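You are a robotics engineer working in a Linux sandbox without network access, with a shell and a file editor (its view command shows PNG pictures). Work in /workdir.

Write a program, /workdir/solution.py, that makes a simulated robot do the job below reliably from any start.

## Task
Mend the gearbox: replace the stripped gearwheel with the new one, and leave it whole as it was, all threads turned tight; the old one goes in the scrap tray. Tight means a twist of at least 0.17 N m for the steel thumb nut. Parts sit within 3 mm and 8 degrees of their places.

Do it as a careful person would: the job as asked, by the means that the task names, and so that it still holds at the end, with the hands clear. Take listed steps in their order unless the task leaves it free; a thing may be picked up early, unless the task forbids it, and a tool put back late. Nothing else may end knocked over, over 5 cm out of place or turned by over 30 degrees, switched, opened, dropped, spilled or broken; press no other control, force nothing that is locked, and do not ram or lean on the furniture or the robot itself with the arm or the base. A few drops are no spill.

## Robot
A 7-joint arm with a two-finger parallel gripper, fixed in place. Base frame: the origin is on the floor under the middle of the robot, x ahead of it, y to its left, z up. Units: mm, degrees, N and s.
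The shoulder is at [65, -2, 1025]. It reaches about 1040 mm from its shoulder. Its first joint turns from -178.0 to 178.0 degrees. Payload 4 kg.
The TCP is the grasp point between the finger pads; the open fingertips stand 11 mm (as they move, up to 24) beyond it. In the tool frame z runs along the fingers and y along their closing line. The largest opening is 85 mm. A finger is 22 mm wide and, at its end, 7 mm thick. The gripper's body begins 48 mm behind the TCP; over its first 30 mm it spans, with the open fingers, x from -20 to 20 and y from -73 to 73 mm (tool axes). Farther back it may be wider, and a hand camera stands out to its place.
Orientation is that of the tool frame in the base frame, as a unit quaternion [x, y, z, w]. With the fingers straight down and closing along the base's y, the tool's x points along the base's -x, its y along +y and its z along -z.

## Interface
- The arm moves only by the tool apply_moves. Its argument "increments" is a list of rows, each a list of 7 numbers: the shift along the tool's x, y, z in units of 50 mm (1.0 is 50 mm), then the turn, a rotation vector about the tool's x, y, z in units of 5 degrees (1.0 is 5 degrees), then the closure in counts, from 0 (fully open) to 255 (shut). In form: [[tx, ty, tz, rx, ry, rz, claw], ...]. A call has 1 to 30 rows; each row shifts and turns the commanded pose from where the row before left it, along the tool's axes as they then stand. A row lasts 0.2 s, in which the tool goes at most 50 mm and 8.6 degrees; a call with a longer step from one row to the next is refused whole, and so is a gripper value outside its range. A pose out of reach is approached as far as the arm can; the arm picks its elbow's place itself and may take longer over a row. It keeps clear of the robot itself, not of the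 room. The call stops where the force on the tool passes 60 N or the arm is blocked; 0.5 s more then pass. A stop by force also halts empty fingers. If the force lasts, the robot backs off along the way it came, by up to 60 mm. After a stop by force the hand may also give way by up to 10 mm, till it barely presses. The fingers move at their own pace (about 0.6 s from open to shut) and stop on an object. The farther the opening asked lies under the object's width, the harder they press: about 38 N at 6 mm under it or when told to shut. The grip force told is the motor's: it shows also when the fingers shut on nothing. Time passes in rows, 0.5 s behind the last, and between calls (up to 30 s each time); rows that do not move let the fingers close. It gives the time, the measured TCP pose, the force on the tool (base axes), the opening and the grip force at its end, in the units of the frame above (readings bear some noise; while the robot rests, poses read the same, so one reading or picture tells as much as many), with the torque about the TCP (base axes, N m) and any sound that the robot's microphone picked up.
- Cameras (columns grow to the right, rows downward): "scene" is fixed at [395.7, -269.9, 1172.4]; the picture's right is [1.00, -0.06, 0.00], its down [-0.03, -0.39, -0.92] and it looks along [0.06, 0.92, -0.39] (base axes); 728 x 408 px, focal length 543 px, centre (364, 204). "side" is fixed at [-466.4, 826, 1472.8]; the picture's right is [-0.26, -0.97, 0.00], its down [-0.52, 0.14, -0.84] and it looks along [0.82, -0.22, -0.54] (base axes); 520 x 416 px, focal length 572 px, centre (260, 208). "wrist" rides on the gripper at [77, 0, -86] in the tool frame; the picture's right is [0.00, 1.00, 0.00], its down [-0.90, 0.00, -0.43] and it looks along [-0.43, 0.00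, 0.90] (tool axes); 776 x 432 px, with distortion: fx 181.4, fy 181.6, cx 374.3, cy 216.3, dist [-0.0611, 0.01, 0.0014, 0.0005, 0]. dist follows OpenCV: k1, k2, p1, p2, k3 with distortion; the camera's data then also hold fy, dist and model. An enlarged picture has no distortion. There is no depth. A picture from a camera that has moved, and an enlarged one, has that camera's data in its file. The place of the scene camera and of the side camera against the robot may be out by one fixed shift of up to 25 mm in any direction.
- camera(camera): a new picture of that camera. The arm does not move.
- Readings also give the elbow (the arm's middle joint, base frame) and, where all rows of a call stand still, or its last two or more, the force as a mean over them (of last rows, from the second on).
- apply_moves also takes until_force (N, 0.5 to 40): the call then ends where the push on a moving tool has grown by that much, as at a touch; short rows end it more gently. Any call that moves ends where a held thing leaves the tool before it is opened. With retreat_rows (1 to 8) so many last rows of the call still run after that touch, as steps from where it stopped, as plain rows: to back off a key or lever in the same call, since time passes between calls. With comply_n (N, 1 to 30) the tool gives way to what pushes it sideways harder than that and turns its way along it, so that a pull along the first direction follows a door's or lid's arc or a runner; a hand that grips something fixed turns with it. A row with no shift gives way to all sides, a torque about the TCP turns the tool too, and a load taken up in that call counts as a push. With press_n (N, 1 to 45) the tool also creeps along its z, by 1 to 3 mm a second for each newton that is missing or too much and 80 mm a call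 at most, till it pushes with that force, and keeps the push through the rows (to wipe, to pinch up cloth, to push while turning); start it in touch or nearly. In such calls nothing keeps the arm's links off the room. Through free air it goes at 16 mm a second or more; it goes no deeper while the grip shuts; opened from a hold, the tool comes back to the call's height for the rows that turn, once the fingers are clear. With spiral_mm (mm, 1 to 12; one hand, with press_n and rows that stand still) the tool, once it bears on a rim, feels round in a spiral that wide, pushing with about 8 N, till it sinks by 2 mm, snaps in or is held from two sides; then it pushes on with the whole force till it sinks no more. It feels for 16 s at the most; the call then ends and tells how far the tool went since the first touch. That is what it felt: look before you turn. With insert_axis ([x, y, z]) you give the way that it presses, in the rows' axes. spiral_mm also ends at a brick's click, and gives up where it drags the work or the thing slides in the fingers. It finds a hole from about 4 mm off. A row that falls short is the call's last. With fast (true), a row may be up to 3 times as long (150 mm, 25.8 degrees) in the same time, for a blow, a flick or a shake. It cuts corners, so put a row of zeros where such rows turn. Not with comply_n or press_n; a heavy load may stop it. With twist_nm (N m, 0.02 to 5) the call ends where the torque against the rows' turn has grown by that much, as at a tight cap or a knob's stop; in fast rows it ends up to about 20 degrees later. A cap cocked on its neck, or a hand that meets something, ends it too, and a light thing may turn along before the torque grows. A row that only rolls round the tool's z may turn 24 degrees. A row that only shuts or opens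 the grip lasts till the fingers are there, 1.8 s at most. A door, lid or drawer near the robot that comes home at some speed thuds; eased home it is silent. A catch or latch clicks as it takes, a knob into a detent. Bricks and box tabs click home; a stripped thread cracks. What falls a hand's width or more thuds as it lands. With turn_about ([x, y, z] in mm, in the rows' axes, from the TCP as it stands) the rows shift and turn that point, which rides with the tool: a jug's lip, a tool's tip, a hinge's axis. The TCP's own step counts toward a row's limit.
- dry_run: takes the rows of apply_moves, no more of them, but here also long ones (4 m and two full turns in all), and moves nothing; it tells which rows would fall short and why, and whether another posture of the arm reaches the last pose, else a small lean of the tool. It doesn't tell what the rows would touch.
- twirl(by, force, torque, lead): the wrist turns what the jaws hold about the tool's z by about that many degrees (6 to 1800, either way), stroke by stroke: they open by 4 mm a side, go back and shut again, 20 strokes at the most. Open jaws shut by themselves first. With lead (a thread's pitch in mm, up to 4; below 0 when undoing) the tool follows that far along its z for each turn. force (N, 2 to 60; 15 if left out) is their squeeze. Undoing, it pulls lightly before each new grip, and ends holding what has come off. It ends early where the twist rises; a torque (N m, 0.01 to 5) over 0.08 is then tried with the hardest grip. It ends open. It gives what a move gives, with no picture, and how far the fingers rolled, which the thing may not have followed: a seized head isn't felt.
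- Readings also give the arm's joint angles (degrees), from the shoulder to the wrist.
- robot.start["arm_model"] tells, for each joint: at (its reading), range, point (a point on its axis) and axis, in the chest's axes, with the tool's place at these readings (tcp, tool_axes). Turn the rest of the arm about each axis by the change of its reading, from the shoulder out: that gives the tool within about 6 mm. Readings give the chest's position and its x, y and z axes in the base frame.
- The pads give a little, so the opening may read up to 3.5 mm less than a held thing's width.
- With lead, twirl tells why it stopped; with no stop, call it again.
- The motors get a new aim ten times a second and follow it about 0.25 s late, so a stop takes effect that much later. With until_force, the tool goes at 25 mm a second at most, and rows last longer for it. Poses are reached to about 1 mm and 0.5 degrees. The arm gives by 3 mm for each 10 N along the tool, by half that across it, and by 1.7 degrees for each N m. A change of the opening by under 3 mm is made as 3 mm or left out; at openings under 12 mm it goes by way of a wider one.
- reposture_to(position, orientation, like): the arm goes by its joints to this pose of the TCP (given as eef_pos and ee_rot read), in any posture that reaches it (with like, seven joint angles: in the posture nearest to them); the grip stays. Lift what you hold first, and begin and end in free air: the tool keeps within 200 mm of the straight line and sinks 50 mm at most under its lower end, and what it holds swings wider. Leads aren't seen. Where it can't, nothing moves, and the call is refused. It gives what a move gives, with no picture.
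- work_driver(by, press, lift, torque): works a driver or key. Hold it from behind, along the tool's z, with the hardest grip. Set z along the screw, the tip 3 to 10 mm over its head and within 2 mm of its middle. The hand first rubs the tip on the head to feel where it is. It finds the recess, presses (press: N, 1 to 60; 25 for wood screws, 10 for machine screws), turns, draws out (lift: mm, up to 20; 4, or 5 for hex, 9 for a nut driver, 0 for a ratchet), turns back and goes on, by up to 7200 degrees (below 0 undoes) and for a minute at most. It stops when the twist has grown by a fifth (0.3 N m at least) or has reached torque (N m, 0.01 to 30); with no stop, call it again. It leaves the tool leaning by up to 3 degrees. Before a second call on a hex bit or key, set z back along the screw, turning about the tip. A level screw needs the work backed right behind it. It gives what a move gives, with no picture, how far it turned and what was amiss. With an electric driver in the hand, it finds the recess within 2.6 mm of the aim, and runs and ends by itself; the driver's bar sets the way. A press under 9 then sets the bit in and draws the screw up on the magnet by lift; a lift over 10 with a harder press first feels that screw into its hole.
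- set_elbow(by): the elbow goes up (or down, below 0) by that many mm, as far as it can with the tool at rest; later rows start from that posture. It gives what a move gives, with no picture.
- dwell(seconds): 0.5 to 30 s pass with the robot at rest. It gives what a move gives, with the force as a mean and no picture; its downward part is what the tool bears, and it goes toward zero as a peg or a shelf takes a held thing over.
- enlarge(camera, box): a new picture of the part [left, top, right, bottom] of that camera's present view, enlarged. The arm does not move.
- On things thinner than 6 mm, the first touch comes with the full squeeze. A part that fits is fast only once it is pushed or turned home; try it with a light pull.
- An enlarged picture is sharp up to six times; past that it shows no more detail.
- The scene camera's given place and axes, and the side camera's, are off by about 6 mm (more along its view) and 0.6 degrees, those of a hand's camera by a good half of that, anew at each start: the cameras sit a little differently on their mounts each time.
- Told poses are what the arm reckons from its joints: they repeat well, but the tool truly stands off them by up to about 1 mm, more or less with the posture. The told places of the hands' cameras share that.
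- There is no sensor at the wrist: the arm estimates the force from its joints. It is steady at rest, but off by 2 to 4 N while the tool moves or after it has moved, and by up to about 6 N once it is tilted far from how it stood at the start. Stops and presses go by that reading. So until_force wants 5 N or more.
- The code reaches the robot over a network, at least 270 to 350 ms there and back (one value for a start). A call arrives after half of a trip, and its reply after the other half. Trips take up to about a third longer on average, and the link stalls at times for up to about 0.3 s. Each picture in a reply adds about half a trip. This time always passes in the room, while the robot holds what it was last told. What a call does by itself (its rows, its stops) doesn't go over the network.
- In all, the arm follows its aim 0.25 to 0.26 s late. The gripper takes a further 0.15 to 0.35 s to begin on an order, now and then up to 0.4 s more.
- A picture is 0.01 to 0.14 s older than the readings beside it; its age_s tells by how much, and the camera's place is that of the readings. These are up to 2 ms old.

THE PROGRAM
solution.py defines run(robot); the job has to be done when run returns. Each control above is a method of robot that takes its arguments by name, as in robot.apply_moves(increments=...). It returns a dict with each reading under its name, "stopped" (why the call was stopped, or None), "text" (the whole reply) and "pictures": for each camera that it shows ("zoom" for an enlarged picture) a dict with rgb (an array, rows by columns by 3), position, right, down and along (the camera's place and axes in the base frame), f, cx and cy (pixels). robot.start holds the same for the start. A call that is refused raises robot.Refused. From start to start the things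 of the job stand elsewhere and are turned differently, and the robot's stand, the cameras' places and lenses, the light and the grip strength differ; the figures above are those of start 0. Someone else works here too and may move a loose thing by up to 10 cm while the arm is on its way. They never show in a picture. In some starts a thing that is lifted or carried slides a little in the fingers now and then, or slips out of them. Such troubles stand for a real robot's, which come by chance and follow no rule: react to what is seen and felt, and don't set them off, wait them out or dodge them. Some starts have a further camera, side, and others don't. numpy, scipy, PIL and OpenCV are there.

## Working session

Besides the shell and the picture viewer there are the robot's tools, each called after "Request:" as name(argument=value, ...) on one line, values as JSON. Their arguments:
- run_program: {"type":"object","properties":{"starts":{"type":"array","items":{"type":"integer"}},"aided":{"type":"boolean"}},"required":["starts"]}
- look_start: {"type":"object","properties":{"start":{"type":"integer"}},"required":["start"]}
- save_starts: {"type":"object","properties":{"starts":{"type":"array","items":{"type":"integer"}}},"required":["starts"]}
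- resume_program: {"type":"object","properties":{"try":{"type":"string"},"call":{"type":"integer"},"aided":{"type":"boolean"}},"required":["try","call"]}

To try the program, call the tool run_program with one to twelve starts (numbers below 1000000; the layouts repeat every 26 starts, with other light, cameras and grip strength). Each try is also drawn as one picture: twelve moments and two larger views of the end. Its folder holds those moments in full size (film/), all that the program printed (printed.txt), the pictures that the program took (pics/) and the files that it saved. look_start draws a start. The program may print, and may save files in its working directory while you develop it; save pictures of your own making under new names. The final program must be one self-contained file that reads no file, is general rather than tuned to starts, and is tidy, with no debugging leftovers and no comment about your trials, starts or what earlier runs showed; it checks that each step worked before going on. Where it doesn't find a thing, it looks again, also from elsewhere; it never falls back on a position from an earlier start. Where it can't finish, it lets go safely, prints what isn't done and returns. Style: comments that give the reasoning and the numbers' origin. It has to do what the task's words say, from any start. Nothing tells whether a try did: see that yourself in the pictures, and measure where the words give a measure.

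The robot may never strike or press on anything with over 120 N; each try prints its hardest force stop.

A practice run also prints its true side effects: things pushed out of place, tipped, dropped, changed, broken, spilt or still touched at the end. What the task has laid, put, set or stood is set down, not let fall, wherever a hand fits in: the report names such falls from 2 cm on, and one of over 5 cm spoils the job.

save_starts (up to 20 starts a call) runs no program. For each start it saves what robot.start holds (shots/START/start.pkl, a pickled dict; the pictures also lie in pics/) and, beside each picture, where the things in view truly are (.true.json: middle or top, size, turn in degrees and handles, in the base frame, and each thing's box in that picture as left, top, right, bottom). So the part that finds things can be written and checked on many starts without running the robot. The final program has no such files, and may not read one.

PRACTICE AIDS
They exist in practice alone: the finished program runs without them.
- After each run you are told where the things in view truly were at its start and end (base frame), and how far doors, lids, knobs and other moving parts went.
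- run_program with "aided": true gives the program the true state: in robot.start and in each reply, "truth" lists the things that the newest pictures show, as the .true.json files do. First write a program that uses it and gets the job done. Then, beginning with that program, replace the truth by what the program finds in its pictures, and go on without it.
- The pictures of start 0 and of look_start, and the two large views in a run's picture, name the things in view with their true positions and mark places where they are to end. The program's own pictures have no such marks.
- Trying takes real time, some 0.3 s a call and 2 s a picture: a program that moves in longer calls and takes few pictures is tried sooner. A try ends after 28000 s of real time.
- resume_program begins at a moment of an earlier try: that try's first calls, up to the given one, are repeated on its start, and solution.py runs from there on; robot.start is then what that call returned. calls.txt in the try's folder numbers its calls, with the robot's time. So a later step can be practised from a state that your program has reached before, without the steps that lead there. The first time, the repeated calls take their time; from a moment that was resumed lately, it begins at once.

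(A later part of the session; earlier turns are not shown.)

```bash
cd /workdir && ls && wc -l src/*.py && cat build.sh edit.py && cat src/a_head.py src/b_shapes.py
```

```text
__pycache__
build.sh
corr.pkl
dev.py
devlib.py
dims.py
edit.py
exp.py
exph.py
last.sh
lg.sh
mont.py
nuts.py
off.py
pics
rect.py
runs
shots
show_true.py
sim_smoke.py
slips.py
smp.py
solution.py
src
src_012
src_016
src_018
start0
stats.py
t1.py
t2.py
t3.py
t4.py
t5.py
t6.py
t7.py
t8.py
t9.py
tight.py
w1.py
w2.py
x_data.py
x_probe.py
   92 src/a_head.py
  222 src/b_shapes.py
  330 src/c_vision.py
  166 src/d_arm.py
  649 src/e_job.py
   79 src/z_dev.py
 1538 total
#!/bin/bash
# build.sh [dev [extra files]] -> solution.py
cd /workdir
if [ "$1" = dev ]; then shift; cat src/[a-y]_*.py "$@" src/z_dev.py > solution.py; else cat src/[a-y]_*.py > solution.py; fi
python3 -m py_compile solution.py && wc -l solution.py
def sub(path, old, new, n=1):
    s = open(path).read()
    assert s.count(old) >= 1, (path, old[:70])
    assert n is None or s.count(old) == n, (path, old[:70], s.count(old))
    open(path, 'w').write(s.replace(old, new))
def between(path, a, b, new):
    s = open(path).read(); i = s.index(a); j = s.index(b, i) if b else len(s)
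    open(path, 'w').write(s[:i] + new + s[j:])
H,S,V,A,J,Z = ['src/'+f+'.py' for f in 'a_head b_shapes c_vision d_arm e_job z_dev'.split()]
"""Mend the winder gearbox: swap the stripped gearwheel for the new one.

The leaflet's steps 9 to 4 are undone (crank wheel, two thumb nuts, bridge, spacer,
output gear, gearwheel), the stripped wheel is laid in the scrap tray, and the steps are
done again with the new wheel.

Everything is found by fitting edge models of the parts to pictures of the hand camera.
The gearbox stands loose on the table and any part may be moved or may slip, so a thing is
looked for right before it is touched, and each step is checked before the next begins.

Units: mm, degrees, N, N m. A pose is a 4 x 4 matrix, in the base frame unless said otherwise.
"""
from collections import namedtuple
from functools import partial

import cv2
import numpy as np
from scipy.optimize import least_squares
from scipy.spatial.transform import Rotation

UP = np.array([0.0, 0.0, 1.0])


# ----------------------------------------------------------------------------- poses

def pose(at=(0, 0, 0), yaw=0.0, turn=None):
    """The pose at a place, turned by yaw about z or by the rotation vector `turn`."""
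    T = np.eye(4)
    T[:3, :3] = Rotation.from_rotvec(UP * yaw if turn is None else turn, degrees=True).as_matrix()
    T[:3, 3] = at
    return T


def inv(T):
    return np.linalg.inv(T)


def apply(T, points):
    return np.asarray(points, float) @ T[:3, :3].T + T[:3, 3]


def shifted(T, by):
    return pose(by) @ T


def placed(T, at):
    """The same orientation at another place."""
    return shifted(T, np.asarray(at, float) - T[:3, 3])


def at_height(T, z):
    return shifted(T, UP * (z - T[2, 3]))


def turned(T, turn, about):
    """T after a turn by a rotation vector (base axes) about a point."""
    return pose(about, turn=turn) @ pose(-np.asarray(about, float)) @ T


def turn_of(T):
    return Rotation.from_matrix(T[:3, :3]).as_rotvec(degrees=True)


def yaw_of(T):
    return float(np.degrees(np.arctan2(T[1, 0], T[0, 0])))


def tilt_of(T):
    return float(np.degrees(np.arccos(np.clip(T[2, 2], -1, 1))))


def gap(A, B):
    """How far two poses differ, a degree counting as a millimetre."""
    return float(np.hypot(norm(A[:3, 3] - B[:3, 3]), norm(turn_of(inv(A) @ B))))


def wrap(angle, period=360.0):
    return (angle + period / 2) % period - period / 2


def heading(angle):
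    return np.array([np.cos(np.radians(angle)), np.sin(np.radians(angle)), 0.0])


def norm(v):
    return np.linalg.norm(v, axis=-1)


def unit(v):
    return v / np.maximum(norm(v), 1e-9)[..., None]


# ----------------------------------------------------------------------------- shapes

def ring(radius, corners=48, at=(0, 0), phase=0.0):
    angle = np.radians(phase + np.arange(corners) * 360 / corners)
    return np.c_[np.cos(angle), np.sin(angle)] * radius + at


def oblong(x0, x1, y0, y1):
    return np.array([[x0, y0], [x1, y0], [x1, y1], [x0, y1]], float)


class Shape:
    """A rigid thing as edges to match in pictures and upright solids that hide edges.

    The origin is the middle of its foot. `period` is the turn about z that leaves it looking
    the same (0 for a round thing); `spins` are the turns that even a rough look tells apart."""

    def __init__(self, period=360.0, spins=(0,)):
        self.period, self.spins = period, spins
        self.lines = []      # (points, tangents, facing: seen only from above 1, from below -1, or 0)
        self.solids = []     # (convex outline, bottom, top)
        self.drums = []      # (middle, radius, bottom, top): their flanks depend on the view

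    def outline(self, corners, z, spacing=1.0, closed=True, facing=0):
        corners = np.vstack([corners, corners[:1]]) if closed else np.asarray(corners)
        sides = np.diff(corners, axis=0)
        ends = np.r_[0, np.cumsum(norm(sides))]
        count = max(int(ends[-1] / spacing), 2)
        along = (np.arange(count) + 0.5) * ends[-1] / count
        i = np.searchsorted(ends, along) - 1
        points = corners[i] + unit(sides[i]) * (along - ends[i])[:, None]
        self.lines.append((np.c_[points, np.full(count, z)], np.c_[unit(sides[i]), np.zeros(count)], facing))

    def rims(self, lower, upper, near, far):
        """Two outlines with their heights. The one towards the camera shows better and gets more points."""
        for facing, first, second in ((1, upper, lower), (-1, lower, upper)):
            self.outline(*first, near, facing=facing)
            self.outline(*second, far, facing=facing)

    def prism(self, corners, bottom, top, spacing=1.0):
        self.solids.append((corners, bottom, top))
        self.rims((corners, bottom), (corners, top), spacing, 2 * spacing)
        self.lines += [upright_line(corner, bottom, top) for corner in corners]

    def drum(self, radius, bottom, top, at=(0, 0), chamfer=0.0):
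        self.solids.append((ring(radius, 16, at), bottom, top - chamfer))
        self.drums.append((np.array(at, float), radius, bottom, top - chamfer))
        self.rims((ring(radius, at=at), bottom), (ring(radius - chamfer, at=at), top), min(1.0, radius / 8), 2.0)
        if chamfer:
            self.outline(ring(radius, at=at), top - chamfer)

    def wheel(self, teeth, bottom, top, phase, missing=()):
        """Spur teeth of module 2.5. Above and below, each ends in a roof 1.5 mm high, of which
        the ridge and the eaves show."""
        root, pitch = 1.25 * teeth - 3.125, 360 / teeth
        self.solids.append((ring(root, 24), bottom, top))
        self.solids.append((ring(root + 2.5, 24), bottom + 2, top - 2))
        gap = root * np.array([heading(a)[:2] for a in np.linspace(115 / root, pitch - 115 / root, 3)])
        radii = root + np.array([0.3, 3.1, 5.1])
        ridge = np.c_[radii, [0.85, 0.75, 0.35]]
        eaves = np.c_[radii, [1.85 if teeth > 12 else 1.45, 1.45, 0.6]]
        for k in range(teeth):
            axes = pose(yaw=phase + k * pitch)[:2, :2].T
            for z, facing in ((bottom, -1), (top, 1)):
                self.outline(gap @ axes, z, closed=False, facing=facing)
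                for side in (() if k in missing else (1, -1)):
                    self.outline(ridge * [1, side] @ axes, z, 1.5, False, facing)
                    self.outline(eaves * [1, side] @ axes, z - 1.5 * facing, 1.5, False, facing)

    def edges(self, eye):
        """Points and tangents of all edges, for a camera at `eye` in the shape's frame."""
        lines = [line for line in self.lines if line[2] * eye[2] >= 0]
        for middle, radius, bottom, top in self.drums:
            way = eye[:2] - middle
            if norm(way) > 2 * radius + 0.1 * abs(eye[2]):
                aim = np.degrees(np.arctan2(way[1], way[0]))
                half = np.degrees(np.arccos(radius / norm(way)))
                lines += [upright_line(middle + radius * heading(aim + s * half)[:2], bottom, top)
                          for s in (1, -1)]
        return np.vstack([line[0] for line in lines]), np.vstack([line[1] for line in lines])

    def hides(self, points, eye):
        """Which points (shape's frame) lie behind a solid. The solids are taken 0.25 mm small,
        so that they do not hide their own rims."""
        hidden = np.zeros(len(points), bool)
        for corners, bottom, top in self.solids:
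            side = unit(np.roll(corners, -1, 0) - corners)
            normals = np.vstack([np.c_[side[:, 1], -side[:, 0], np.zeros(len(side))], UP, -UP])
            offsets = np.r_[(normals[:-2, :2] * corners).sum(1), top, -bottom] - 0.25
            a, b = points @ normals.T - offsets, eye @ normals.T - offsets
            cross = a / np.where(np.abs(a - b) < 1e-9, 1e-9, a - b)
            enter = np.where((a > 0) & (b <= 0), cross, 0).max(1)
            leave = np.where((a <= 0) & (b > 0), cross, 1).min(1)
            hidden |= (enter < leave) & ~((a > 0) & (b > 0)).any(1)
        return hidden

    def hull(self):
        """Points that span the thing."""
        return np.vstack([line[0] for line in self.lines])

    def middle(self):
        return UP * max(top for _, _, top in self.solids) / 2


def upright_line(xy, bottom, top):
    z = np.arange(bottom + 1.0, top - 0.5, 1.5)
    return np.c_[np.tile(xy, (len(z), 1)), z], np.tile(UP, (len(z), 1)), 0


# The sizes below are the parts' own, measured in enlarged pictures. The gearbox's frame has x
# from the crank to the output gear. The shafts stand (24 + 10) * 2.5 / 2 mm apart.
SHAFTS, STUDS = 42.5, 95.0


def base_shape():
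    s = Shape()
    s.solids.append((oblong(-110, 110, -45, 45), 0, 8.8))
    s.outline(oblong(-109.8, 109.8, -44.8, 44.8), 8.8, 2.0)
    s.outline(ring(5, at=(-SHAFTS, -30)), 10.3, 0.6)                  # the red dot
    for x in (-STUDS, STUDS):
        s.prism(ring(7.0, 6, (x, 0), 30), 10, 44)
        s.drum(3, 44, 58, (x, 0), chamfer=1.0)
    for x, top in ((0, 51), (SHAFTS, 47)):
        s.drum(4, 12, top, (x, 0), chamfer=1.2)
    s.drum(8, 12, 22, (SHAFTS, 0))                                    # the spacer that stays
    return s


def pinion_shape():
    s = Shape(180)
    s.wheel(10, 0, 9, 0)
    s.drum(8, 9, 40)
    s.prism(ring(5.8, 6, phase=30), 40, 50.5, 0.7)
    s.outline(ring(4.4, 6, phase=30), 52, 0.5)
    return s


def gearwheel_shape(missing=()):
    s = Shape(360 if missing else 180)
    s.wheel(24, 0, 9, 7.5, missing)
    s.wheel(10, 9, 20, 0)
    s.drum(7.2, 20, 21)
    for z in (0, 21):
        s.outline(ring(4.3), z, 0.5)
    return s


def output_shape():
    s = Shape(15)
    s.wheel(24, 0, 9, 7.5)
    s.drum(8, 9, 32)
    for z in (0, 32):
        s.outline(ring(4.3), z, 0.5)
    return s


def spacer_shape():
    s = Shape(0)
    s.drum(8, 0, 10)
    for z in (0, 10):
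        s.outline(ring(5.3), z)                                       # where the bore's chamfer begins
    return s


def bridge_shape():
    s = Shape(180, range(0, 180, 3))
    s.prism(oblong(-108, 108, -19, 19), 0, 5, 2.0)
    for y in (-19, 15.5):
        s.prism(oblong(-30, 30, y, y + 3.5), 5, 11.6, 2.0)
    for x, radius in ((-STUDS, 3.8), (-SHAFTS, 8.8), (0, 4.8), (SHAFTS, 8.8), (STUDS, 3.8)):
        for z in (0, 5):
            s.outline(ring(radius, at=(x, 0)), z)
    return s


def nut_shape():
    s = Shape(30)
    s.drum(7, 0, 4)
    s.prism(ring(12, 12), 4, 14, 0.7)
    s.outline(ring(3.2, 12), 14, 0.7)
    s.outline(ring(4.3), 0, 0.7)
    return s


def crank_shape():
    s = Shape(360, range(0, 360, 30))
    s.prism(ring(11, 6, phase=30), 0, 14)
    s.outline(ring(7.2, 6, phase=30), 0)
    s.outline(ring(22), 14, facing=-1)
    s.drum(23, 15, 23, chamfer=1.0)
    s.drum(5, 23, 41, (0, -15), chamfer=1.2)
    return s


def tray_shape():
    s = Shape(180)
    s.solids += [(oblong(*wall), 0, 28) for wall in
                 ((-65, 65, -55, -52), (-65, 65, 52, 55), (-65, -62, -55, 55), (62, 65, -55, 55))]
    for inset in (0.3, 2.7):
        x, y = 65 - inset, 55 - inset
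        for side in ([[-55, -y], [55, -y]], [[-55, y], [55, y]], [[-x, -45], [-x, 45]], [[x, -45], [x, 45]]):
            s.outline(np.array(side), 28, 3.0, closed=False)
    return s


def fingertip(opening):
    """How far the fingertips stand beyond the TCP (found by touching a top at these openings)."""
    return float(np.interp(opening, [0, 25, 45, 65, 85], [24.0, 24.0, 22.0, 18.0, 11.0]))


def hand_shape(opening):
    """Blocks around the gripper in the tool's frame; they only serve to hide edges."""
    s, half, tip = Shape(), opening / 2, fingertip(opening)
    for x, y0, y1, z0, z1 in ((12, half - 0.6, half + 9, tip - 40, tip + 1),
                              (12, half + 5, half + 19, tip - 40, tip - 3),
                              (16, half + 5, half + 34, tip - 60, tip - 28),
                              (21, min(half, 22) - 5, half + 36, -90, tip - 43)):
        s.solids += [(oblong(-x, x, y0, y1), z0, z1), (oblong(-x, x, -y1, -y0), z0, z1)]
    s.solids.append((oblong(-38, 23, -73, 73), -140, -50))
    return s
```

```bash
cd /workdir && cat src/c_vision.py
```

```text
# ----------------------------------------------------------------------------- vision

Fit = namedtuple("Fit", "pose score count")   # score: the share of the visible edges that are there


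class View:
    """A picture without distortion and the pose of its camera (x right, y down, z ahead)."""

    def __init__(self, picture, correction=np.eye(4)):
        self.told = np.eye(4)
        axes = np.array([picture["right"], picture["down"], picture["along"]], float).T
        self.told[:3, :3] = Rotation.from_matrix(axes).as_matrix()
        self.told[:3, 3] = picture["position"]
        self.camera = self.told @ correction
        self.f = float(picture["f"])
        self.centre = np.array([picture["cx"], picture["cy"]]) - 0.5   # pixels count from their middles
        self.rgb = np.ascontiguousarray(picture["rgb"], np.uint8)
        self.size = np.array(self.rgb.shape[1::-1])
        self.lab = cv2.GaussianBlur(cv2.cvtColor(self.rgb.astype(np.float32) / 255, cv2.COLOR_RGB2Lab), (0, 0), 0.8)
        self.blockers = []     # (shape, pose) of what is known to stand in this picture's way

    @property
    def eye(self):
        return self.camera[:3, 3]

    def project(self, points):
        local = (points - self.eye) @ self.camera[:3, :3]
        return self.centre + self.f * local[..., :2] / np.maximum(local[..., 2:], 1.0)

    def directions(self, points, tangents):
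        """Which of eight ways each edge runs in the picture."""
        way = self.project(points + 0.1 * tangents) - self.project(points)
        return np.round(np.arctan2(way[:, 1], way[:, 0]) * 8 / np.pi).astype(int) % 8

    def rays(self, pixels):
        flat = (np.asarray(pixels, float) - self.centre) / self.f
        return np.concatenate([flat, np.ones_like(flat[..., :1])], -1) @ self.camera[:3, :3].T

    def on_level(self, pixels, z):
        rays = self.rays(pixels)
        return self.eye + rays * (z - self.eye[2]) / np.minimum(rays[..., 2:], -1e-3)

    def inside(self, pixels, margin=3):
        return ((pixels >= margin) & (pixels < self.size - 1 - margin)).all(-1)

    def sample(self, image, pixels):
        return cv2.remap(image, pixels.astype(np.float32), None, cv2.INTER_LINEAR, borderMode=cv2.BORDER_REPLICATE)

    def pixel_size(self, point):
        return max(float((point - self.eye) @ self.camera[:3, 2]), 30.0) / self.f

    def open_to(self, points, things=()):
        """Which points lie in the picture and behind nothing that is known."""
        seen = self.inside(self.project(points))
        for shape, T in [*things, *self.blockers]:
            back = inv(T)
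            seen[seen] = ~shape.hides(apply(back, points[seen]), apply(back, self.eye))
        return seen


def visible_edges(view, body, T, others=()):
    """Edge points and tangents, in the body's frame, of a body (shapes with their poses in it) at T."""
    points, tangents = [], []
    for shape, inner in body:
        p, t = shape.edges(apply(inv(T @ inner), view.eye))
        points.append(apply(inner, p))
        tangents.append(t @ inner[:3, :3].T)
    points, tangents = np.vstack(points), np.vstack(tangents)
    world = apply(T, points)
    seen = view.open_to(world, [(shape, T @ inner) for shape, inner in body] + list(others))
    seen &= norm(np.cross(unit(world - view.eye), tangents @ T[:3, :3].T)) > 0.25   # not seen end on
    return points[seen], tangents[seen]


def match_edges(view, points, tangents, reach):
    """Looks across each edge, `reach` pixels either way, for a step of colour.

    Returns the normals of the planes through the eye and the steps, how many pixels off they
    lie, and where one was found."""
    pixels = view.project(points)
    along = unit(view.project(points + 0.1 * tangents) - pixels)
    across = np.c_[-along[:, 1], along[:, 0]]
    steps = np.arange(-int(reach) - 3, int(reach) + 4)
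    line = pixels[:, None] + steps[None, :, None] * across[:, None]
    colour = sum(view.sample(view.lab, line + k * along[:, None]) for k in (-1.5, 0, 1.5)) / 3
    slope = norm(colour[:, 2:] - colour[:, :-2]) / 2
    left, middle, right = slope[:, :-2], slope[:, 1:-1], slope[:, 2:]
    steps = steps[2:-2]
    peak = (middle >= left) & (middle > right) & (middle > 0.9)       # grain stays under this
    merit = peak * np.sqrt(middle) * np.exp(-0.5 * (steps / (0.6 * reach + 0.3)) ** 2)
    rows, best = np.arange(len(points)), merit.argmax(1)
    a, b, c = left[rows, best], middle[rows, best], right[rows, best]
    off = steps[best] + np.clip(0.5 * (a - c) / np.minimum(a - 2 * b + c, -1e-6), -0.5, 0.5)
    hit = pixels + off[:, None] * across
    return unit(np.cross(view.rays(hit), view.rays(hit + along))), off, merit[rows, best] > 0


def refine(view, body, T, slack, others=(), reach=2.0, axes=np.eye(3), also=()):
    """Moves a body from T till its edges lie on those of a picture, and of the pictures `also`.

    slack: how far T may be out along and about the three `axes` (mm and degrees; 0 holds it).
    reach: how far from its edge a step of colour is looked for at first (mm)."""
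    shown = [(v, *visible_edges(v, body, T, others)) for v in (view, *also)]
    shown = [entry for entry in shown if len(entry[1]) >= 20]
    if not shown:
        return Fit(T, 0.0, 0)
    middle = np.vstack([points for _, points, _ in shown]).mean(0)
    pivot, size = apply(T, middle * UP), view.pixel_size(apply(T, middle))
    fine = max(0.3 / size, 1.2)
    basis = np.kron(np.eye(2), axes) * slack
    moved, now = np.zeros(6), T
    for pixels in np.r_[np.geomspace(max(reach / size, fine), fine, 6), fine, fine]:
        matches = []
        for v, points, tangents in shown:
            world = apply(now, points)
            matches.append((world, world - v.eye, *match_edges(v, world, tangents @ now[:3, :3].T, pixels)))
        world, rays, planes, off, found = map(np.concatenate, zip(*matches))
        error = (rays * planes).sum(1)
        slopes = np.c_[planes, np.radians(np.cross(world - pivot, planes))] @ basis
        step = np.zeros(6)
        for _ in range(4):   # least squares, reweighted against stray matches; 0.5 mm noise a point
            weight = found / (1 + ((error + slopes @ step) / (0.4 * pixels * size)) ** 2) ** 2 / 0.5 ** 2
            step = -np.linalg.solve(slopes.T @ (slopes * weight[:, None]) + np.eye(6),
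                                    slopes.T @ (weight * error) + moved)
        moved += step
        twist = basis @ moved
        now = shifted(turned(T, twist[3:], pivot), twist[:3])
    return Fit(now, float(np.mean(found & (np.abs(off) < fine))), len(found))


def edge_maps(view, blur):
    """For eight directions, how surely an edge runs that way near each pixel of a picture shrunk
    to about `blur` of its pixels a pixel. Returns the maps and the shrink factor."""
    shrink = min(1.0, 1.5 / blur)
    lab = cv2.resize(view.lab, None, fx=shrink, fy=shrink, interpolation=cv2.INTER_AREA)
    gx, gy = cv2.Sobel(lab, -1, 1, 0) / 8, cv2.Sobel(lab, -1, 0, 1) / 8
    xx, yy, xy = (gx * gx).sum(2), (gy * gy).sum(2), (gx * gy).sum(2)
    strength = (xx + yy) / (xx + yy + 2.0 ** 2)
    normal = 0.5 * np.arctan2(2 * xy, xx - yy)
    maps = [cv2.GaussianBlur(strength * (np.sin(normal - k * np.pi / 8) ** 6 - 0.2), (0, 0), 0.8) for k in range(8)]
    return np.pad(np.array(maps), ((0, 0), (1, 1), (1, 1))), shrink


def search(view, body, guesses, span, slack, others=(), keep=4, axes=np.eye(3)):
    """Slides each guessed pose over the level, `span` mm either way, and refines the best few."""
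    size = view.pixel_size(guesses[0][:3, 3])
    stride = max(span / 20, 0.7, 1.2 * size)
    maps, shrink = edge_maps(view, stride / size)
    grid = lattice(stride, span)
    ranked = []
    for T in guesses:
        points, tangents = visible_edges(view, body, T, others)
        if len(points) < 20:
            continue
        pick = np.random.default_rng(0).permutation(len(points))[:300]
        world = apply(T, points[pick])
        which = view.directions(world, tangents[pick] @ T[:3, :3].T)
        cells = np.floor((view.project(world + grid[:, None]) + 0.5) * shrink).astype(int) + 1
        cells = np.clip(cells, 0, np.array(maps.shape[:0:-1]) - 1)
        merit = maps[which, cells[..., 1], cells[..., 0]].mean(1)
        ranked.append((merit.max(), shifted(T, grid[merit.argmax()])))
    ranked.sort(key=lambda entry: -entry[0])
    fits = [refine(view, body, T, slack, others, 1.5 * stride, axes) for _, T in ranked[:keep]]
    return max(fits, key=lambda fit: fit.score, default=Fit(guesses[0], 0.0, 0))


def edge_fields(view, spread):
    """Edge maps smeared over `spread` pixels, less their surroundings. Smeared, a row of teeth
    answers to a model whose teeth stand elsewhere."""
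    maps, shrink = edge_maps(view, 3.0)
    scale = min(1.0, 1.5 / (spread * shrink))
    small = [cv2.resize(m[1:-1, 1:-1], None, fx=scale, fy=scale, interpolation=cv2.INTER_AREA) for m in maps]
    return np.array([cv2.GaussianBlur(m, (0, 0), 1.2) - cv2.GaussianBlur(m, (0, 0), 2.5) for m in small]), shrink * scale


def vote(fields, shape, T, shifts):
    """The best of these shifts of a pose, by the edge fields of several views, as (merit, pose)."""
    merit = 0.0
    for view, (maps, shrink) in fields.items():
        eye = apply(inv(T), view.eye)
        points, tangents = shape.edges(eye)
        pick = np.random.default_rng(0).permutation(len(points))[:300]
        pick = pick[~shape.hides(points[pick], eye)]
        world = apply(T, points[pick])
        which = view.directions(world, tangents[pick] @ T[:3, :3].T)
        slides = np.round((view.project(world.mean(0) + shifts) - view.project(world.mean(0))) * shrink).astype(int)
        cells = np.floor((view.project(world) + 0.5) * shrink).astype(int) + slides.min(0)
        slides -= slides.min(0)
        x, y = (np.clip(cells[:, [k]] + np.arange(slides[:, k].max() + 1), 0, maps.shape[2 - k] - 1) for k in (0, 1))
        merit = merit + maps[which[:, None, None], y[:, :, None], x[:, None]].sum(0)[slides[:, 1], slides[:, 0]]
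    return merit.max(), shifted(T, shifts[merit.argmax()])


def lattice(step, span, heights=(0,)):
    line = np.arange(-int(span / step), int(span / step) + 1) * step
    return np.stack(np.meshgrid(line, line, heights), -1).reshape(-1, 3)


def attitudes(shape, floor):
    """Poses, 15 degrees apart, in which a shape lies on a point. No part comes to rest over 70 mm tall."""
    hull = shape.hull()[::7]
    for tilt in range(0, 181, 15):
        for way in np.linspace(0, 360, max(round(24 * np.sin(np.radians(tilt))), 1), endpoint=False):
            for spin in shape.spins:
                T = pose(floor, turn=tilt * heading(way)) @ pose(-shape.middle(), spin)
                heights = apply(T, hull)[:, 2]
                if np.ptp(heights) < 70:
                    yield shifted(T, (floor[2] - heights.min()) * UP)


def search_tumbled(views, shape, floor, others):
    """Looks in several views for a shape that lies any way up, within 22 mm of a point of the bench
    and up to 55 mm over it. The likeliest attitudes are improved by trial in ever finer fields."""
    hull, middle, rng = shape.hull(), shape.middle(), np.random.default_rng(0)
    size, step = views[0].pixel_size(floor), float(np.clip(hull[:, 0].max() / 10, 1, 3))
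    fields = {view: edge_fields(view, step / size) for view in views}
    shifts = lattice(step, 22, np.arange(-12, 46, 2 * step))
    ranked = [vote(fields, shape, T, shifts) for T in attitudes(shape, floor + 10 * UP)]
    leaders = []
    for _, T in sorted(ranked, key=lambda entry: -entry[0]):
        if len(leaders) < 12 and all(norm(apply(T - L, middle)) > 5 or T[:3, 2] @ L[:3, 2] < 0.93 for L in leaders):
            leaders.append(T)
    lever = np.minimum(1, 30 / hull.max(0)[[1, 0, 0]])       # a long thing is turned by less
    for wobble, keep in ((6, 8), (3, 5)):
        step = max(0.6 * step, 0.6)
        fields = {view: edge_fields(view, step / size) for view in views}
        shifts, ranked = step * lattice(1, 3, range(-6, 7, 2)), []
        for T in leaders:
            best = max((vote(fields, shape, T @ pose(yaw=spin), shifts) for spin in np.arange(0, shape.period or 1, 5)),
                       key=lambda entry: entry[0])
            for turn in rng.normal(0, wobble, (30, 3)) * lever:
                trial = vote(fields, shape, best[1] @ turned(np.eye(4), turn, middle), shifts)
                best = max(best, trial, key=lambda entry: entry[0])
            ranked.append(best)
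        leaders = [T for _, T in sorted(ranked, key=lambda entry: -entry[0])[:keep]]
    polish = partial(refine, views[0], [(shape, np.eye(4))], slack=[2, 2, 2, 5, 5, 5], others=others, also=views[1:])
    fits = [polish(polish(T, reach=1.5).pose, reach=1.0) for T in leaders]
    # Turned over, a part may share its outline with the truth, but it explains fewer edges.
    fits = [fit for fit in fits if apply(fit.pose, hull)[:, 2].min() > floor[2] - 2.5]
    return max(fits, key=lambda fit: fit.count * (fit.score - 0.4), default=Fit(None, 0.0, 0))


def solve_mount(views, body, fits, table):
    """The hand camera's true pose in its told one, from views of a body that stands on the table.

    Only the right correction lets the views from all sides agree on where the body is."""
    matches = []
    for view, fit in zip(views, fits):
        points, tangents = visible_edges(view, body, fit.pose)
        planes, _, found = match_edges(view, apply(fit.pose, points), tangents @ fit.pose[:3, :3].T, 1.5)
        matches.append((view.told, points[found], planes[found] @ view.camera[:3, :3]))

    def errors(x):
        correction, T = pose(x[:3], turn=x[3:6]), pose((x[6], x[7], table), x[8])
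        return np.concatenate([(apply(inv(told @ correction) @ T, points) * planes).sum(1)
                               for told, points, planes in matches])

    x = least_squares(errors, np.r_[np.zeros(6), fits[0].pose[:2, 3], yaw_of(fits[0].pose)], loss="soft_l1").x
    return pose(x[:3], turn=x[3:6]), pose((x[6], x[7], table), x[8]), float(np.median(np.abs(errors(x))))


# Hue range (OpenCV's 0 to 180, may wrap) and least saturation. Colour only says where to look;
# the edges decide.
BLUE, GREEN = (102, 122, 95), (45, 90, 70)


def colour_mask(rgb, colour):
    hsv = cv2.cvtColor(cv2.GaussianBlur(rgb, (0, 0), 0.7), cv2.COLOR_RGB2HSV).astype(int)
    low, high, saturation = colour
    return ((hsv[..., 0] - low) % 180 <= high - low) & (hsv[..., 1] >= saturation) & (hsv[..., 2] >= 25)


def patches(mask, join):
    """The pixels (column, row) of each patch of a mask, the largest first; gaps of `join` are bridged."""
    count, labels = cv2.connectedComponents(cv2.dilate(mask.astype(np.uint8), np.ones((join, join), np.uint8)))
    labels = labels * mask
    sizes = np.bincount(labels.ravel(), minlength=count)
    return [np.argwhere(labels == k)[:, ::-1].astype(float) for k in np.argsort(-sizes)[:30] if k and sizes[k] >= 12]


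def lens_of(picture):
    """A picture's camera matrix and distortion, as OpenCV takes them."""
    matrix = [[picture["f"], 0, picture["cx"]], [0, picture.get("fy", picture["f"]), picture["cy"]], [0, 0, 1]]
    return np.array(matrix, float), np.array(picture.get("dist", np.zeros(5)), float)


def bridge_sightings(picture):
    """Rays to blue patches with green beside them, as (eye, direction, area at unit distance)."""
    view, (lens, bend) = View(picture), lens_of(picture)
    near_green = cv2.dilate(colour_mask(view.rgb, GREEN).astype(np.uint8), np.ones((9, 9), np.uint8))
    sightings = []
    for pixels in patches(colour_mask(view.rgb, BLUE), 7)[:8]:
        if near_green[pixels[:, 1].astype(int), pixels[:, 0].astype(int)].any():
            ray = view.rays(cv2.undistortPoints(pixels.mean(0)[None, None], lens, bend, P=lens).ravel())
            sightings.append((view.eye, unit(ray), len(pixels) / view.f ** 2 / norm(ray) ** 3))
    return sightings


def crossings(sightings):
    """Places where two rays meet on something of about the bridge's size, the likeliest first."""
    found = []
    for i, (eye, ray, area) in enumerate(sightings):
        for eye2, ray2, area2 in sightings[:i]:
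            if norm(eye - eye2) > 100 and abs(ray @ ray2) < 0.98:
                far, far2 = np.linalg.lstsq(np.c_[ray, -ray2], eye2 - eye, rcond=None)[0]
                a, b = eye + far * ray, eye2 + far2 * ray2
                shown = sorted([area * far ** 2, area2 * far2 ** 2])     # its top has 8200 mm2
                if min(far, far2) > 150 and norm(a - b) < 60 and shown[0] > 300 and shown[1] < 10000:
                    found.append((shown[0], (a + b) / 2))
    places = []
    for _, place in sorted(found, key=lambda entry: -entry[0]):
        if all(norm(place - other) > 80 for other in places):
            places.append(place)
    return places


def clutter(view, table):
    """Which pixels do not show bare bench: the largest field without sharp edges or strong
    departures from the picture's usual colour. Marks under 15 mm are stains in the wood."""
    logs = np.log(cv2.GaussianBlur(view.rgb.astype(np.float32), (0, 0), 1.0) + 8)
    tone = np.dstack([logs[..., 0] - logs[..., 1], logs[..., 2] - logs[..., 1], logs[..., 1]])
    usual = (np.abs(tone - np.median(tone, (0, 1))) < [0.25, 0.25, 0.9]).all(2)      # shadows stay within this
    slope = np.hypot(norm(cv2.Sobel(view.lab, -1, 1, 0)), norm(cv2.Sobel(view.lab, -1, 0, 1))) / 8
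    _, labels = cv2.connectedComponents((usual & (slope < 2.2)).astype(np.uint8), connectivity=4)
    covered = labels != 1 + np.bincount(labels.ravel(), minlength=2)[1:].argmax()
    stain = int(15 / view.pixel_size(view.on_level(view.size / 2, table))) | 1
    disc = cv2.getStructuringElement(cv2.MORPH_ELLIPSE, (stain, stain))
    return cv2.morphologyEx(covered.astype(np.uint8), cv2.MORPH_OPEN, disc).astype(bool)
```

```bash
cd /workdir && cat src/d_arm.py src/z_dev.py x_data.py w1.py
```

```text
# ----------------------------------------------------------------------------- arm

class Mishap(Exception):
    """A step went wrong in a way that looking again and repeating it may mend."""


class Unfinished(Exception):
    """The job cannot go on."""


def hand_pose(at, side):
    """Fingers straight down, with the camera towards the heading `side`."""
    return pose(at, side) @ pose(turn=(180, 0, 0))


CAMERA_MOUNT = pose((76.8, 0, -86.1), turn=(0, -25.5, 0)) @ pose(yaw=90)    # as told, in the tool's frame


class Arm:
    """Moves in the base frame and pictures of the hand camera.

    The tool's readings scatter by a third of a millimetre and stand about 1 mm off the camera's
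    told places, which are steadier. So all poses here are reckoned from the camera's."""

    def __init__(self, robot):
        self.robot, self.reading = robot, robot.start
        self.wide = robot.start["pictures"]["wrist"]
        self.correction = np.eye(4)           # the hand camera's true pose in its told one
        self.offsets = []
        self.reckon_from(View(self.wide))
        self.aim = self.tool                  # the commanded pose, from which the rows count
        self.opening = min(self.width, 85.0)
        self.least_width = 0.0                # fingers that close farther have lost what they held
        chest = pose(robot.start["chest position"])
        chest[:3, :3] = np.transpose(robot.start["chest axes"])
        model = robot.start["arm_model"]
        joints = apply(chest, model["point"])
        self.shoulder = np.r_[joints[0, :2], joints[1, 2]]
        self.span = norm(joints[3] - joints[1]) + norm(joints[5] - joints[3]) - 10    # just short of stretched
        self.hand_length = norm(apply(chest, model["tcp"]) - joints[5])

    def reckon_from(self, view):
        self.tool = view.told @ inv(CAMERA_MOUNT)
        self.offsets.append(self.tool[:3, 3] - self.reading["eef_pos"])

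    @property
    def width(self):
        return float(self.reading["gripper_width"])

    def azimuth(self, point):
        return float(np.degrees(np.arctan2(*(point - self.shoulder)[1::-1])))

    def wind(self, T):
        """About what the last joint reads at this pose: 0 with the camera away from the shoulder."""
        return wrap(yaw_of(T) - self.azimuth(T[:3, 3]))

    def reaches(self, T):
        return norm(apply(T, [0, 0, -self.hand_length]) - self.shoulder) < self.span

    def within_reach(self, T):
        """T, drawn in towards the shoulder as far as it has to be."""
        while not self.reaches(T):
            T = shifted(T, -5 * heading(self.azimuth(T[:3, 3])))
        return T

    def follow(self, path, count, **stops):
        """Goes along path(0 to 1) in `count` rows. Tells whether one of the stops asked for ended it."""
        poses = [path(k / count) for k in range(count + 1)]
        steps = [inv(a) @ b for a, b in zip(poses, poses[1:])]
        rows = [np.r_[step[:3, 3] / 50, turn_of(step) / 5, 255 * (1 - self.opening / 85)].tolist() for step in steps]
        for first in range(0, count, 30):
            self.reading = self.robot.apply_moves(increments=rows[first:first + 30], **stops)
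            self.tool = pose(self.reading["eef_pos"] + np.mean(self.offsets, 0),
                             turn=Rotation.from_quat(self.reading["ee_rot"]).as_rotvec(degrees=True))
            stopped, aim = self.reading["stopped"], poses[min(first + 30, count)]
            if stopped:                       # the aim stays on the path, as far as the tool got
                aim = min(map(path, np.linspace(0, 1, 100 * count + 1)), key=lambda T: gap(T, self.tool))
            # The commanded pose is not told. Leaning it towards each reading keeps errors from adding up.
            astray, error = gap(aim, self.tool) > 12, inv(aim) @ self.tool    # a touch alone holds it back by 7 mm
            self.aim = self.tool if astray else aim @ pose(0.3 * error[:3, 3], turn=0.3 * turn_of(error))
            if self.width < self.least_width:
                self.least_width = 0.0
                raise Mishap("it slipped out of the fingers")
            if astray or (stopped and not stops):
                raise Mishap(f"the arm did not get there ({stopped or 'out of reach'})")
            if stopped:
                return True
        return False

    def move(self, target, step=40.0, **stops):
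        """Goes straight to a pose, `step` mm a row, rolling the way that the last joint allows."""
        start = self.aim
        way = target[:3, 3] - start[:3, 3]
        roll = self.wind(target) - self.wind(start) + wrap(self.azimuth(target[:3, 3]) - self.azimuth(start[:3, 3]))
        lean, end_lean = (turn_of(T @ inv(hand_pose(T[:3, 3], yaw_of(T)))) for T in (start, target))

        def path(s):
            return (pose(start[:3, 3] + s * way, turn=lean + s * (end_lean - lean))
                    @ hand_pose((0, 0, 0), yaw_of(start) + s * roll))

        return self.follow(path, 1 + int(max(norm(way) / step, (abs(roll) + norm(end_lean - lean)) / 8.4)), **stops)

    def rise(self, by, step=40.0, **stops):
        start = self.aim
        return self.follow(lambda s: shifted(start, s * by * UP), 1 + int(abs(by) / step), **stops)

    def roll(self, angle, step=23.9, **stops):
        """Turns about the fingers' axis, anticlockwise as seen from above."""
        start = self.aim
        return self.follow(lambda s: start @ pose(yaw=-s * angle), 1 + int(abs(angle) / step), **stops)

    def nudge(self):
        """Turns clockwise by 2 degrees, and tells the torque against that."""
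        self.roll(-2)
        return self.reading["ft_torque"][2]

    def jaws(self, opening):
        self.opening, self.least_width = float(np.clip(opening, 0, 85)), 0.0
        self.rise(0)

    def grasp(self, width):
        """Shuts on a thing of this width with the full squeeze, which comes 6 mm under it."""
        self.jaws(width - 7)
        if abs(self.width - width) > 3.5:
            raise Mishap(f"the fingers stand {self.width:.0f} mm apart, not {width:.0f}")
        self.least_width = width - 5

    def lower(self, target):
        """Goes to a pose where there should be nothing to meet, and stops if there is. The force
        reading wanders by up to 4 N on the way."""
        if self.move(target, 5.0, until_force=10):
            raise Mishap("something is in the way")

    def feel_down(self, to):
        """Sinks at 7 mm a second till it touches, or to the height `to`. Tells whether it touched."""
        return self.rise(to - self.aim[2, 3], 1.5, until_force=6)

    def rub(self, radius, turn):
        """From a touch, pushes with about 4 N while it circles and rocks about the upright, and ends
        where it began. The radius stays small, because the loose gearbox is dragged along once the
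        part has dropped in."""
        start = shifted(self.aim, -1.2 * UP)
        self.move(start)

        def path(s):
            swell = np.sin(np.pi * s)
            return shifted(turned(start, turn * np.sin(2 * np.pi * s) * UP, start[:3, 3]),
                           radius * swell * heading(1080 * s))

        self.follow(path, 24)

    def look(self, points):
        """An enlarged picture of the part of the hand camera's view that holds these points."""
        local = apply(inv(self.tool @ CAMERA_MOUNT @ self.correction), points)
        flat = np.clip(local / np.maximum(local[:, 2:], 1.0), [-3, -3, 1], [3, 3, 1])
        pixels = cv2.projectPoints(flat, np.zeros(3), np.zeros(3), *lens_of(self.wide))[0][:, 0]
        size = np.array(self.wide["rgb"].shape[1::-1])
        low = np.clip(pixels.min(0), 0, size - 40)
        high = np.clip(pixels.max(0), low + 40, size)
        reply = self.robot.enlarge(camera="wrist", box=[int(x) for x in (*low, *high)])
        view = View(reply["pictures"]["zoom"], self.correction)
        self.reckon_from(view)
        view.blockers = [(hand_shape(self.width), self.tool)]
        return view




# ============================================================ DEV TAIL (not in the final program)
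import time, pickle, traceback, sys, functools
np.set_printoptions(precision=2, suppress=True, linewidth=200)
_LOG = open('log.txt', 'w'); _T0 = time.time(); _D = dict(n=0, calls=0, depth=0, job=None, meta=[], truth={}, t=0)
def log(*a): print('  ' * _D['depth'] + ' '.join(str(x) for x in a), file=_LOG, flush=True)
def _p(T):
    j = _D['job']
    if T is None: return 'None'
    s = f'{T[:3,3]} y{yaw_of(T):.2f} t{tilt_of(T):.1f}'
    if j is not None and j.base.pose is not None:
        B = inv(j.base.pose) @ T; s += f' box{B[:3,3]} y{yaw_of(B):.1f}'
    return s
def _s(x):
    if isinstance(x, Part): return x.name
    if isinstance(x, np.ndarray) and x.shape == (4, 4): return _p(x)
    if isinstance(x, list): return f"{len(x)} items"
    if callable(x): return getattr(x, '__name__', '?')
    return str(x)[:60]
class _Robot:
    def __init__(s, r): s.r = r; s.start = r.start; s.Refused = r.Refused
    def __getattr__(s, name):
        def f(**kw):
            L = getattr(s.r, name)(**kw); _D['calls'] += 1
            if name == 'apply_moves':
                rows = np.array(kw['increments']); tot = rows.sum(0); _D['t'] = L['t']
                log(f"#{_D['calls']} t{L['t']} n{len(rows)} d{tot[:3]*50} r{tot[5]*5:.1f}", {k: v for k, v in kw.items() if k != 'increments'} or '', 'pos', L['eef_pos'], 'F', L['contact_force'], 'Tz', L['ft_torque'][2], 'w', L['gripper_width'], L['gripper_force'], 'j7', L['joint angles'][6], L['text'].split('1.0]]')[-1].strip().replace('\n', ' ')[:230])
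            elif 'pictures' in L:
                _D['n'] += 1; j = _D['job']
                for k, pic in L['pictures'].items():
                    cv2.imwrite(f"v{_D['calls']:04d}.jpg", pic['rgb'][:, :, ::-1], [1, 97, cv2.IMWRITE_JPEG_SAMPLING_FACTOR, cv2.IMWRITE_JPEG_SAMPLING_FACTOR_444])
                    _D['meta'].append(dict(call=_D['calls'], pic={a: b for a, b in pic.items() if a != 'rgb'}, tool=View(pic).told @ inv(CAMERA_MOUNT), w=j.arm.width, corr=j.arm.correction, truth=L.get('truth'), state=_state(j)))
                log(f"#{_D['calls']} picture")
                for i, t in enumerate(L.get('truth') or []):
                    if 'centre' in t and 'yaw' in t and 'tilt' in t:
                        key = (t['name'], tuple(t['centre']), t['yaw'], t['tilt'])
                        if key not in _D['truth']: log('      TRUE', *key, t.get('foot_top_z'))
                        _D['truth'][key] = 1
            return L
        return f
def _state(j):
    return dict(table=j.table, held=j.held and j.held.name, grip=j.grip, parts={p.name: (p.pose, p.mounted) for p in j.parts})
def _trace(cls, name):
    fn = getattr(cls, name)
    @functools.wraps(fn)
    def g(self, *a, **k):
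        log(f'> {name}', *[_s(x) for x in a], f'[rt {time.time()-_T0:.0f}]'); _D['depth'] += 1
        try: r = fn(self, *a, **k)
        except Exception as e:
            if not getattr(e, '_told', 0): log('!!', type(e).__name__, e); e._told = 1
            raise
        finally: _D['depth'] -= 1
        if name == 'ease_onto': log('< eased', self.tool[:3, 3] - a[0][:3, 3], turn_of(self.tool @ inv(a[0])))
        elif name in ('pick', 'check_grip') and self.grip is not None: log('< grip', self.grip[:3, 3], 'axis', self.grip[:3, 2] * 57.3, 'yaw', round(yaw_of(self.grip), 2))
        elif name == 'calibrate': log('< cal', self.arm.correction[:3, 3], turn_of(self.arm.correction), 'table', self.table, _p(self.base.pose))
        elif r is not None: log('<', name, _s(r))
        return r
    setattr(cls, name, g)
for _n in 'find_gearbox calibrate survey sight_gearbox sight_on_shaft sight_loose candidates find free_spot grasp_pose pick check_grip release set_down park scrap mount unscrew screw_down shift tighten recover takes_along stand_clear'.split():
    if hasattr(Repair, _n): _trace(Repair, _n)
_trace(Arm, 'rub')
def _fitlog(fn):
    def g(*a, **k):
        inner = _D.get('in'); _D['in'] = 1; t = time.process_time()
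        try: f = fn(*a, **k)
        finally: _D['in'] = inner
        if not inner: log(f'= {fn.__name__} {f.score:.2f} n{f.count}', _p(f.pose), f'cpu{time.process_time()-t:.1f}')
        return f
    return g
search = _fitlog(search); refine = _fitlog(refine)
_init = Repair.__init__
def _init2(self, robot): _init(self, robot); _D['job'] = self
Repair.__init__ = _init2
_run = run
def run(robot):
    try: _run(_Robot(robot))
    except Exception: log(traceback.format_exc()); print(traceback.format_exc()[-300:])
    finally: pickle.dump(_D['meta'], open('meta.pkl', 'wb'))

# experiment: drop parts on purpose and photograph how they lie
_NAMES = {'crank wheel': 'crank wheel', 'bridge': 'gear bridge', 'spacer': 'shaft spacer', 'output gear': 'output gear', 'stripped gearwheel': 'stripped gearwheel', 'new gearwheel': 'gearwheel'}
def _true(self, part):
    T = [t for t in _D['meta'][-1]['truth'] or [] if t['name'] == _NAMES.get(part.name, 'steel thumb nut') and 'centre' in t]
    if part in self.nuts:
        twin = [n for n in self.nuts if n is not part][0]
        T = [t for t in T if norm(np.array(t['centre'][:2]) - twin.pose[:2, 3]) > 14]
    return T[0] if T else None
def _drop(self, part, rng):
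    arm = self.arm; arm.opening = 60
    self.survey(); ref = _D['calls']; stand = arm.aim; point = self.base.pose[:3, 3] - 40 * heading(yaw_of(stand)); stand = self.lookout(point)
    self.find(part); was = part.mounted; self.pick(part)
    a = arm.aim[:3, 3]
    b = (self.tray.pose if part is self.old else self.free_spot(part, self.grip) if was else self.seat_of(part))[:3, 3]
    s = rng.uniform(0, 1); at = a + s * (b - a) * [1, 1, 0] + np.r_[rng.normal(0, 8, 2), 6]
    lean = 3 if part is self.bridge else 9
    arm.move(turned(placed(arm.aim, at), np.r_[rng.normal(0, lean, 2), rng.normal(0, 8)], at))
    arm.jaws(arm.width + 20); self.held = None; part.pose = pose((*at[:2], self.table)); arm.opening = 60
    self.survey(point); after = _D['calls']; t = _true(self, part)
    if t is None:
        log('SAMPLE', part.name, '|', ref, after, '| gone'); part.pose = None; return False
    c = np.array(t['centre']); calls = []
    easy = (t['tilt'] < 2 or part is self.spacer and t['tilt'] > 178) and t['foot_top_z'][0] < 741
    if not easy or rng.random() < .2:
        aim = c + rng.normal(0, 4, 3)
        for side in (-120, 0, 120):
            self.travel(hand_pose(aim, arm.azimuth(aim) + side)); self.look_around(aim, norm(part.hull[:, :2]).max() + 35); calls.append(_D['calls'])
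    log('SAMPLE', part.name, '|', ref, after, *calls, '|', 'easy' if easy else 'hard', f's{s:.2f}', apply(inv(self.base.pose), c), 'tilt', t['tilt'], 'foot', t['foot_top_z'][0] - 740, 'went', round(norm(c[:2] - at[:2])))
    part.pose = pose((*c[:2], self.table), t['yaw'])
    return easy
def _data(self):
    rng = np.random.default_rng(int(self.robot.start['pictures']['wrist']['rgb'].sum()))
    order = [*self.covers, self.old, self.new]; first = rng.choice([0, 0, 1, 3, 4, 4, 5])
    for k, part in enumerate(order):
        if k < first: self.take_off(part); continue
        for _ in range(4):
            try:
                if not _drop(self, part, rng): break
            except Mishap: self.recover()
            except Unfinished: self.recover(); break
Repair.steps = lambda self: [('prepare', self.prepare), ('data', partial(_data, self))]
def changes(before, after, level):
    pixels = np.dstack(np.meshgrid(*map(np.arange, after.size)))
    there = before.project(after.on_level(pixels, level))
    difference = after.lab - before.sample(before.lab, there)
    differs = (norm(difference - np.median(difference, (0, 1))) > 9) & before.inside(there)
    return cv2.morphologyEx(differs.astype(np.uint8), cv2.MORPH_OPEN, np.ones((5, 5), np.uint8)).astype(bool)
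```

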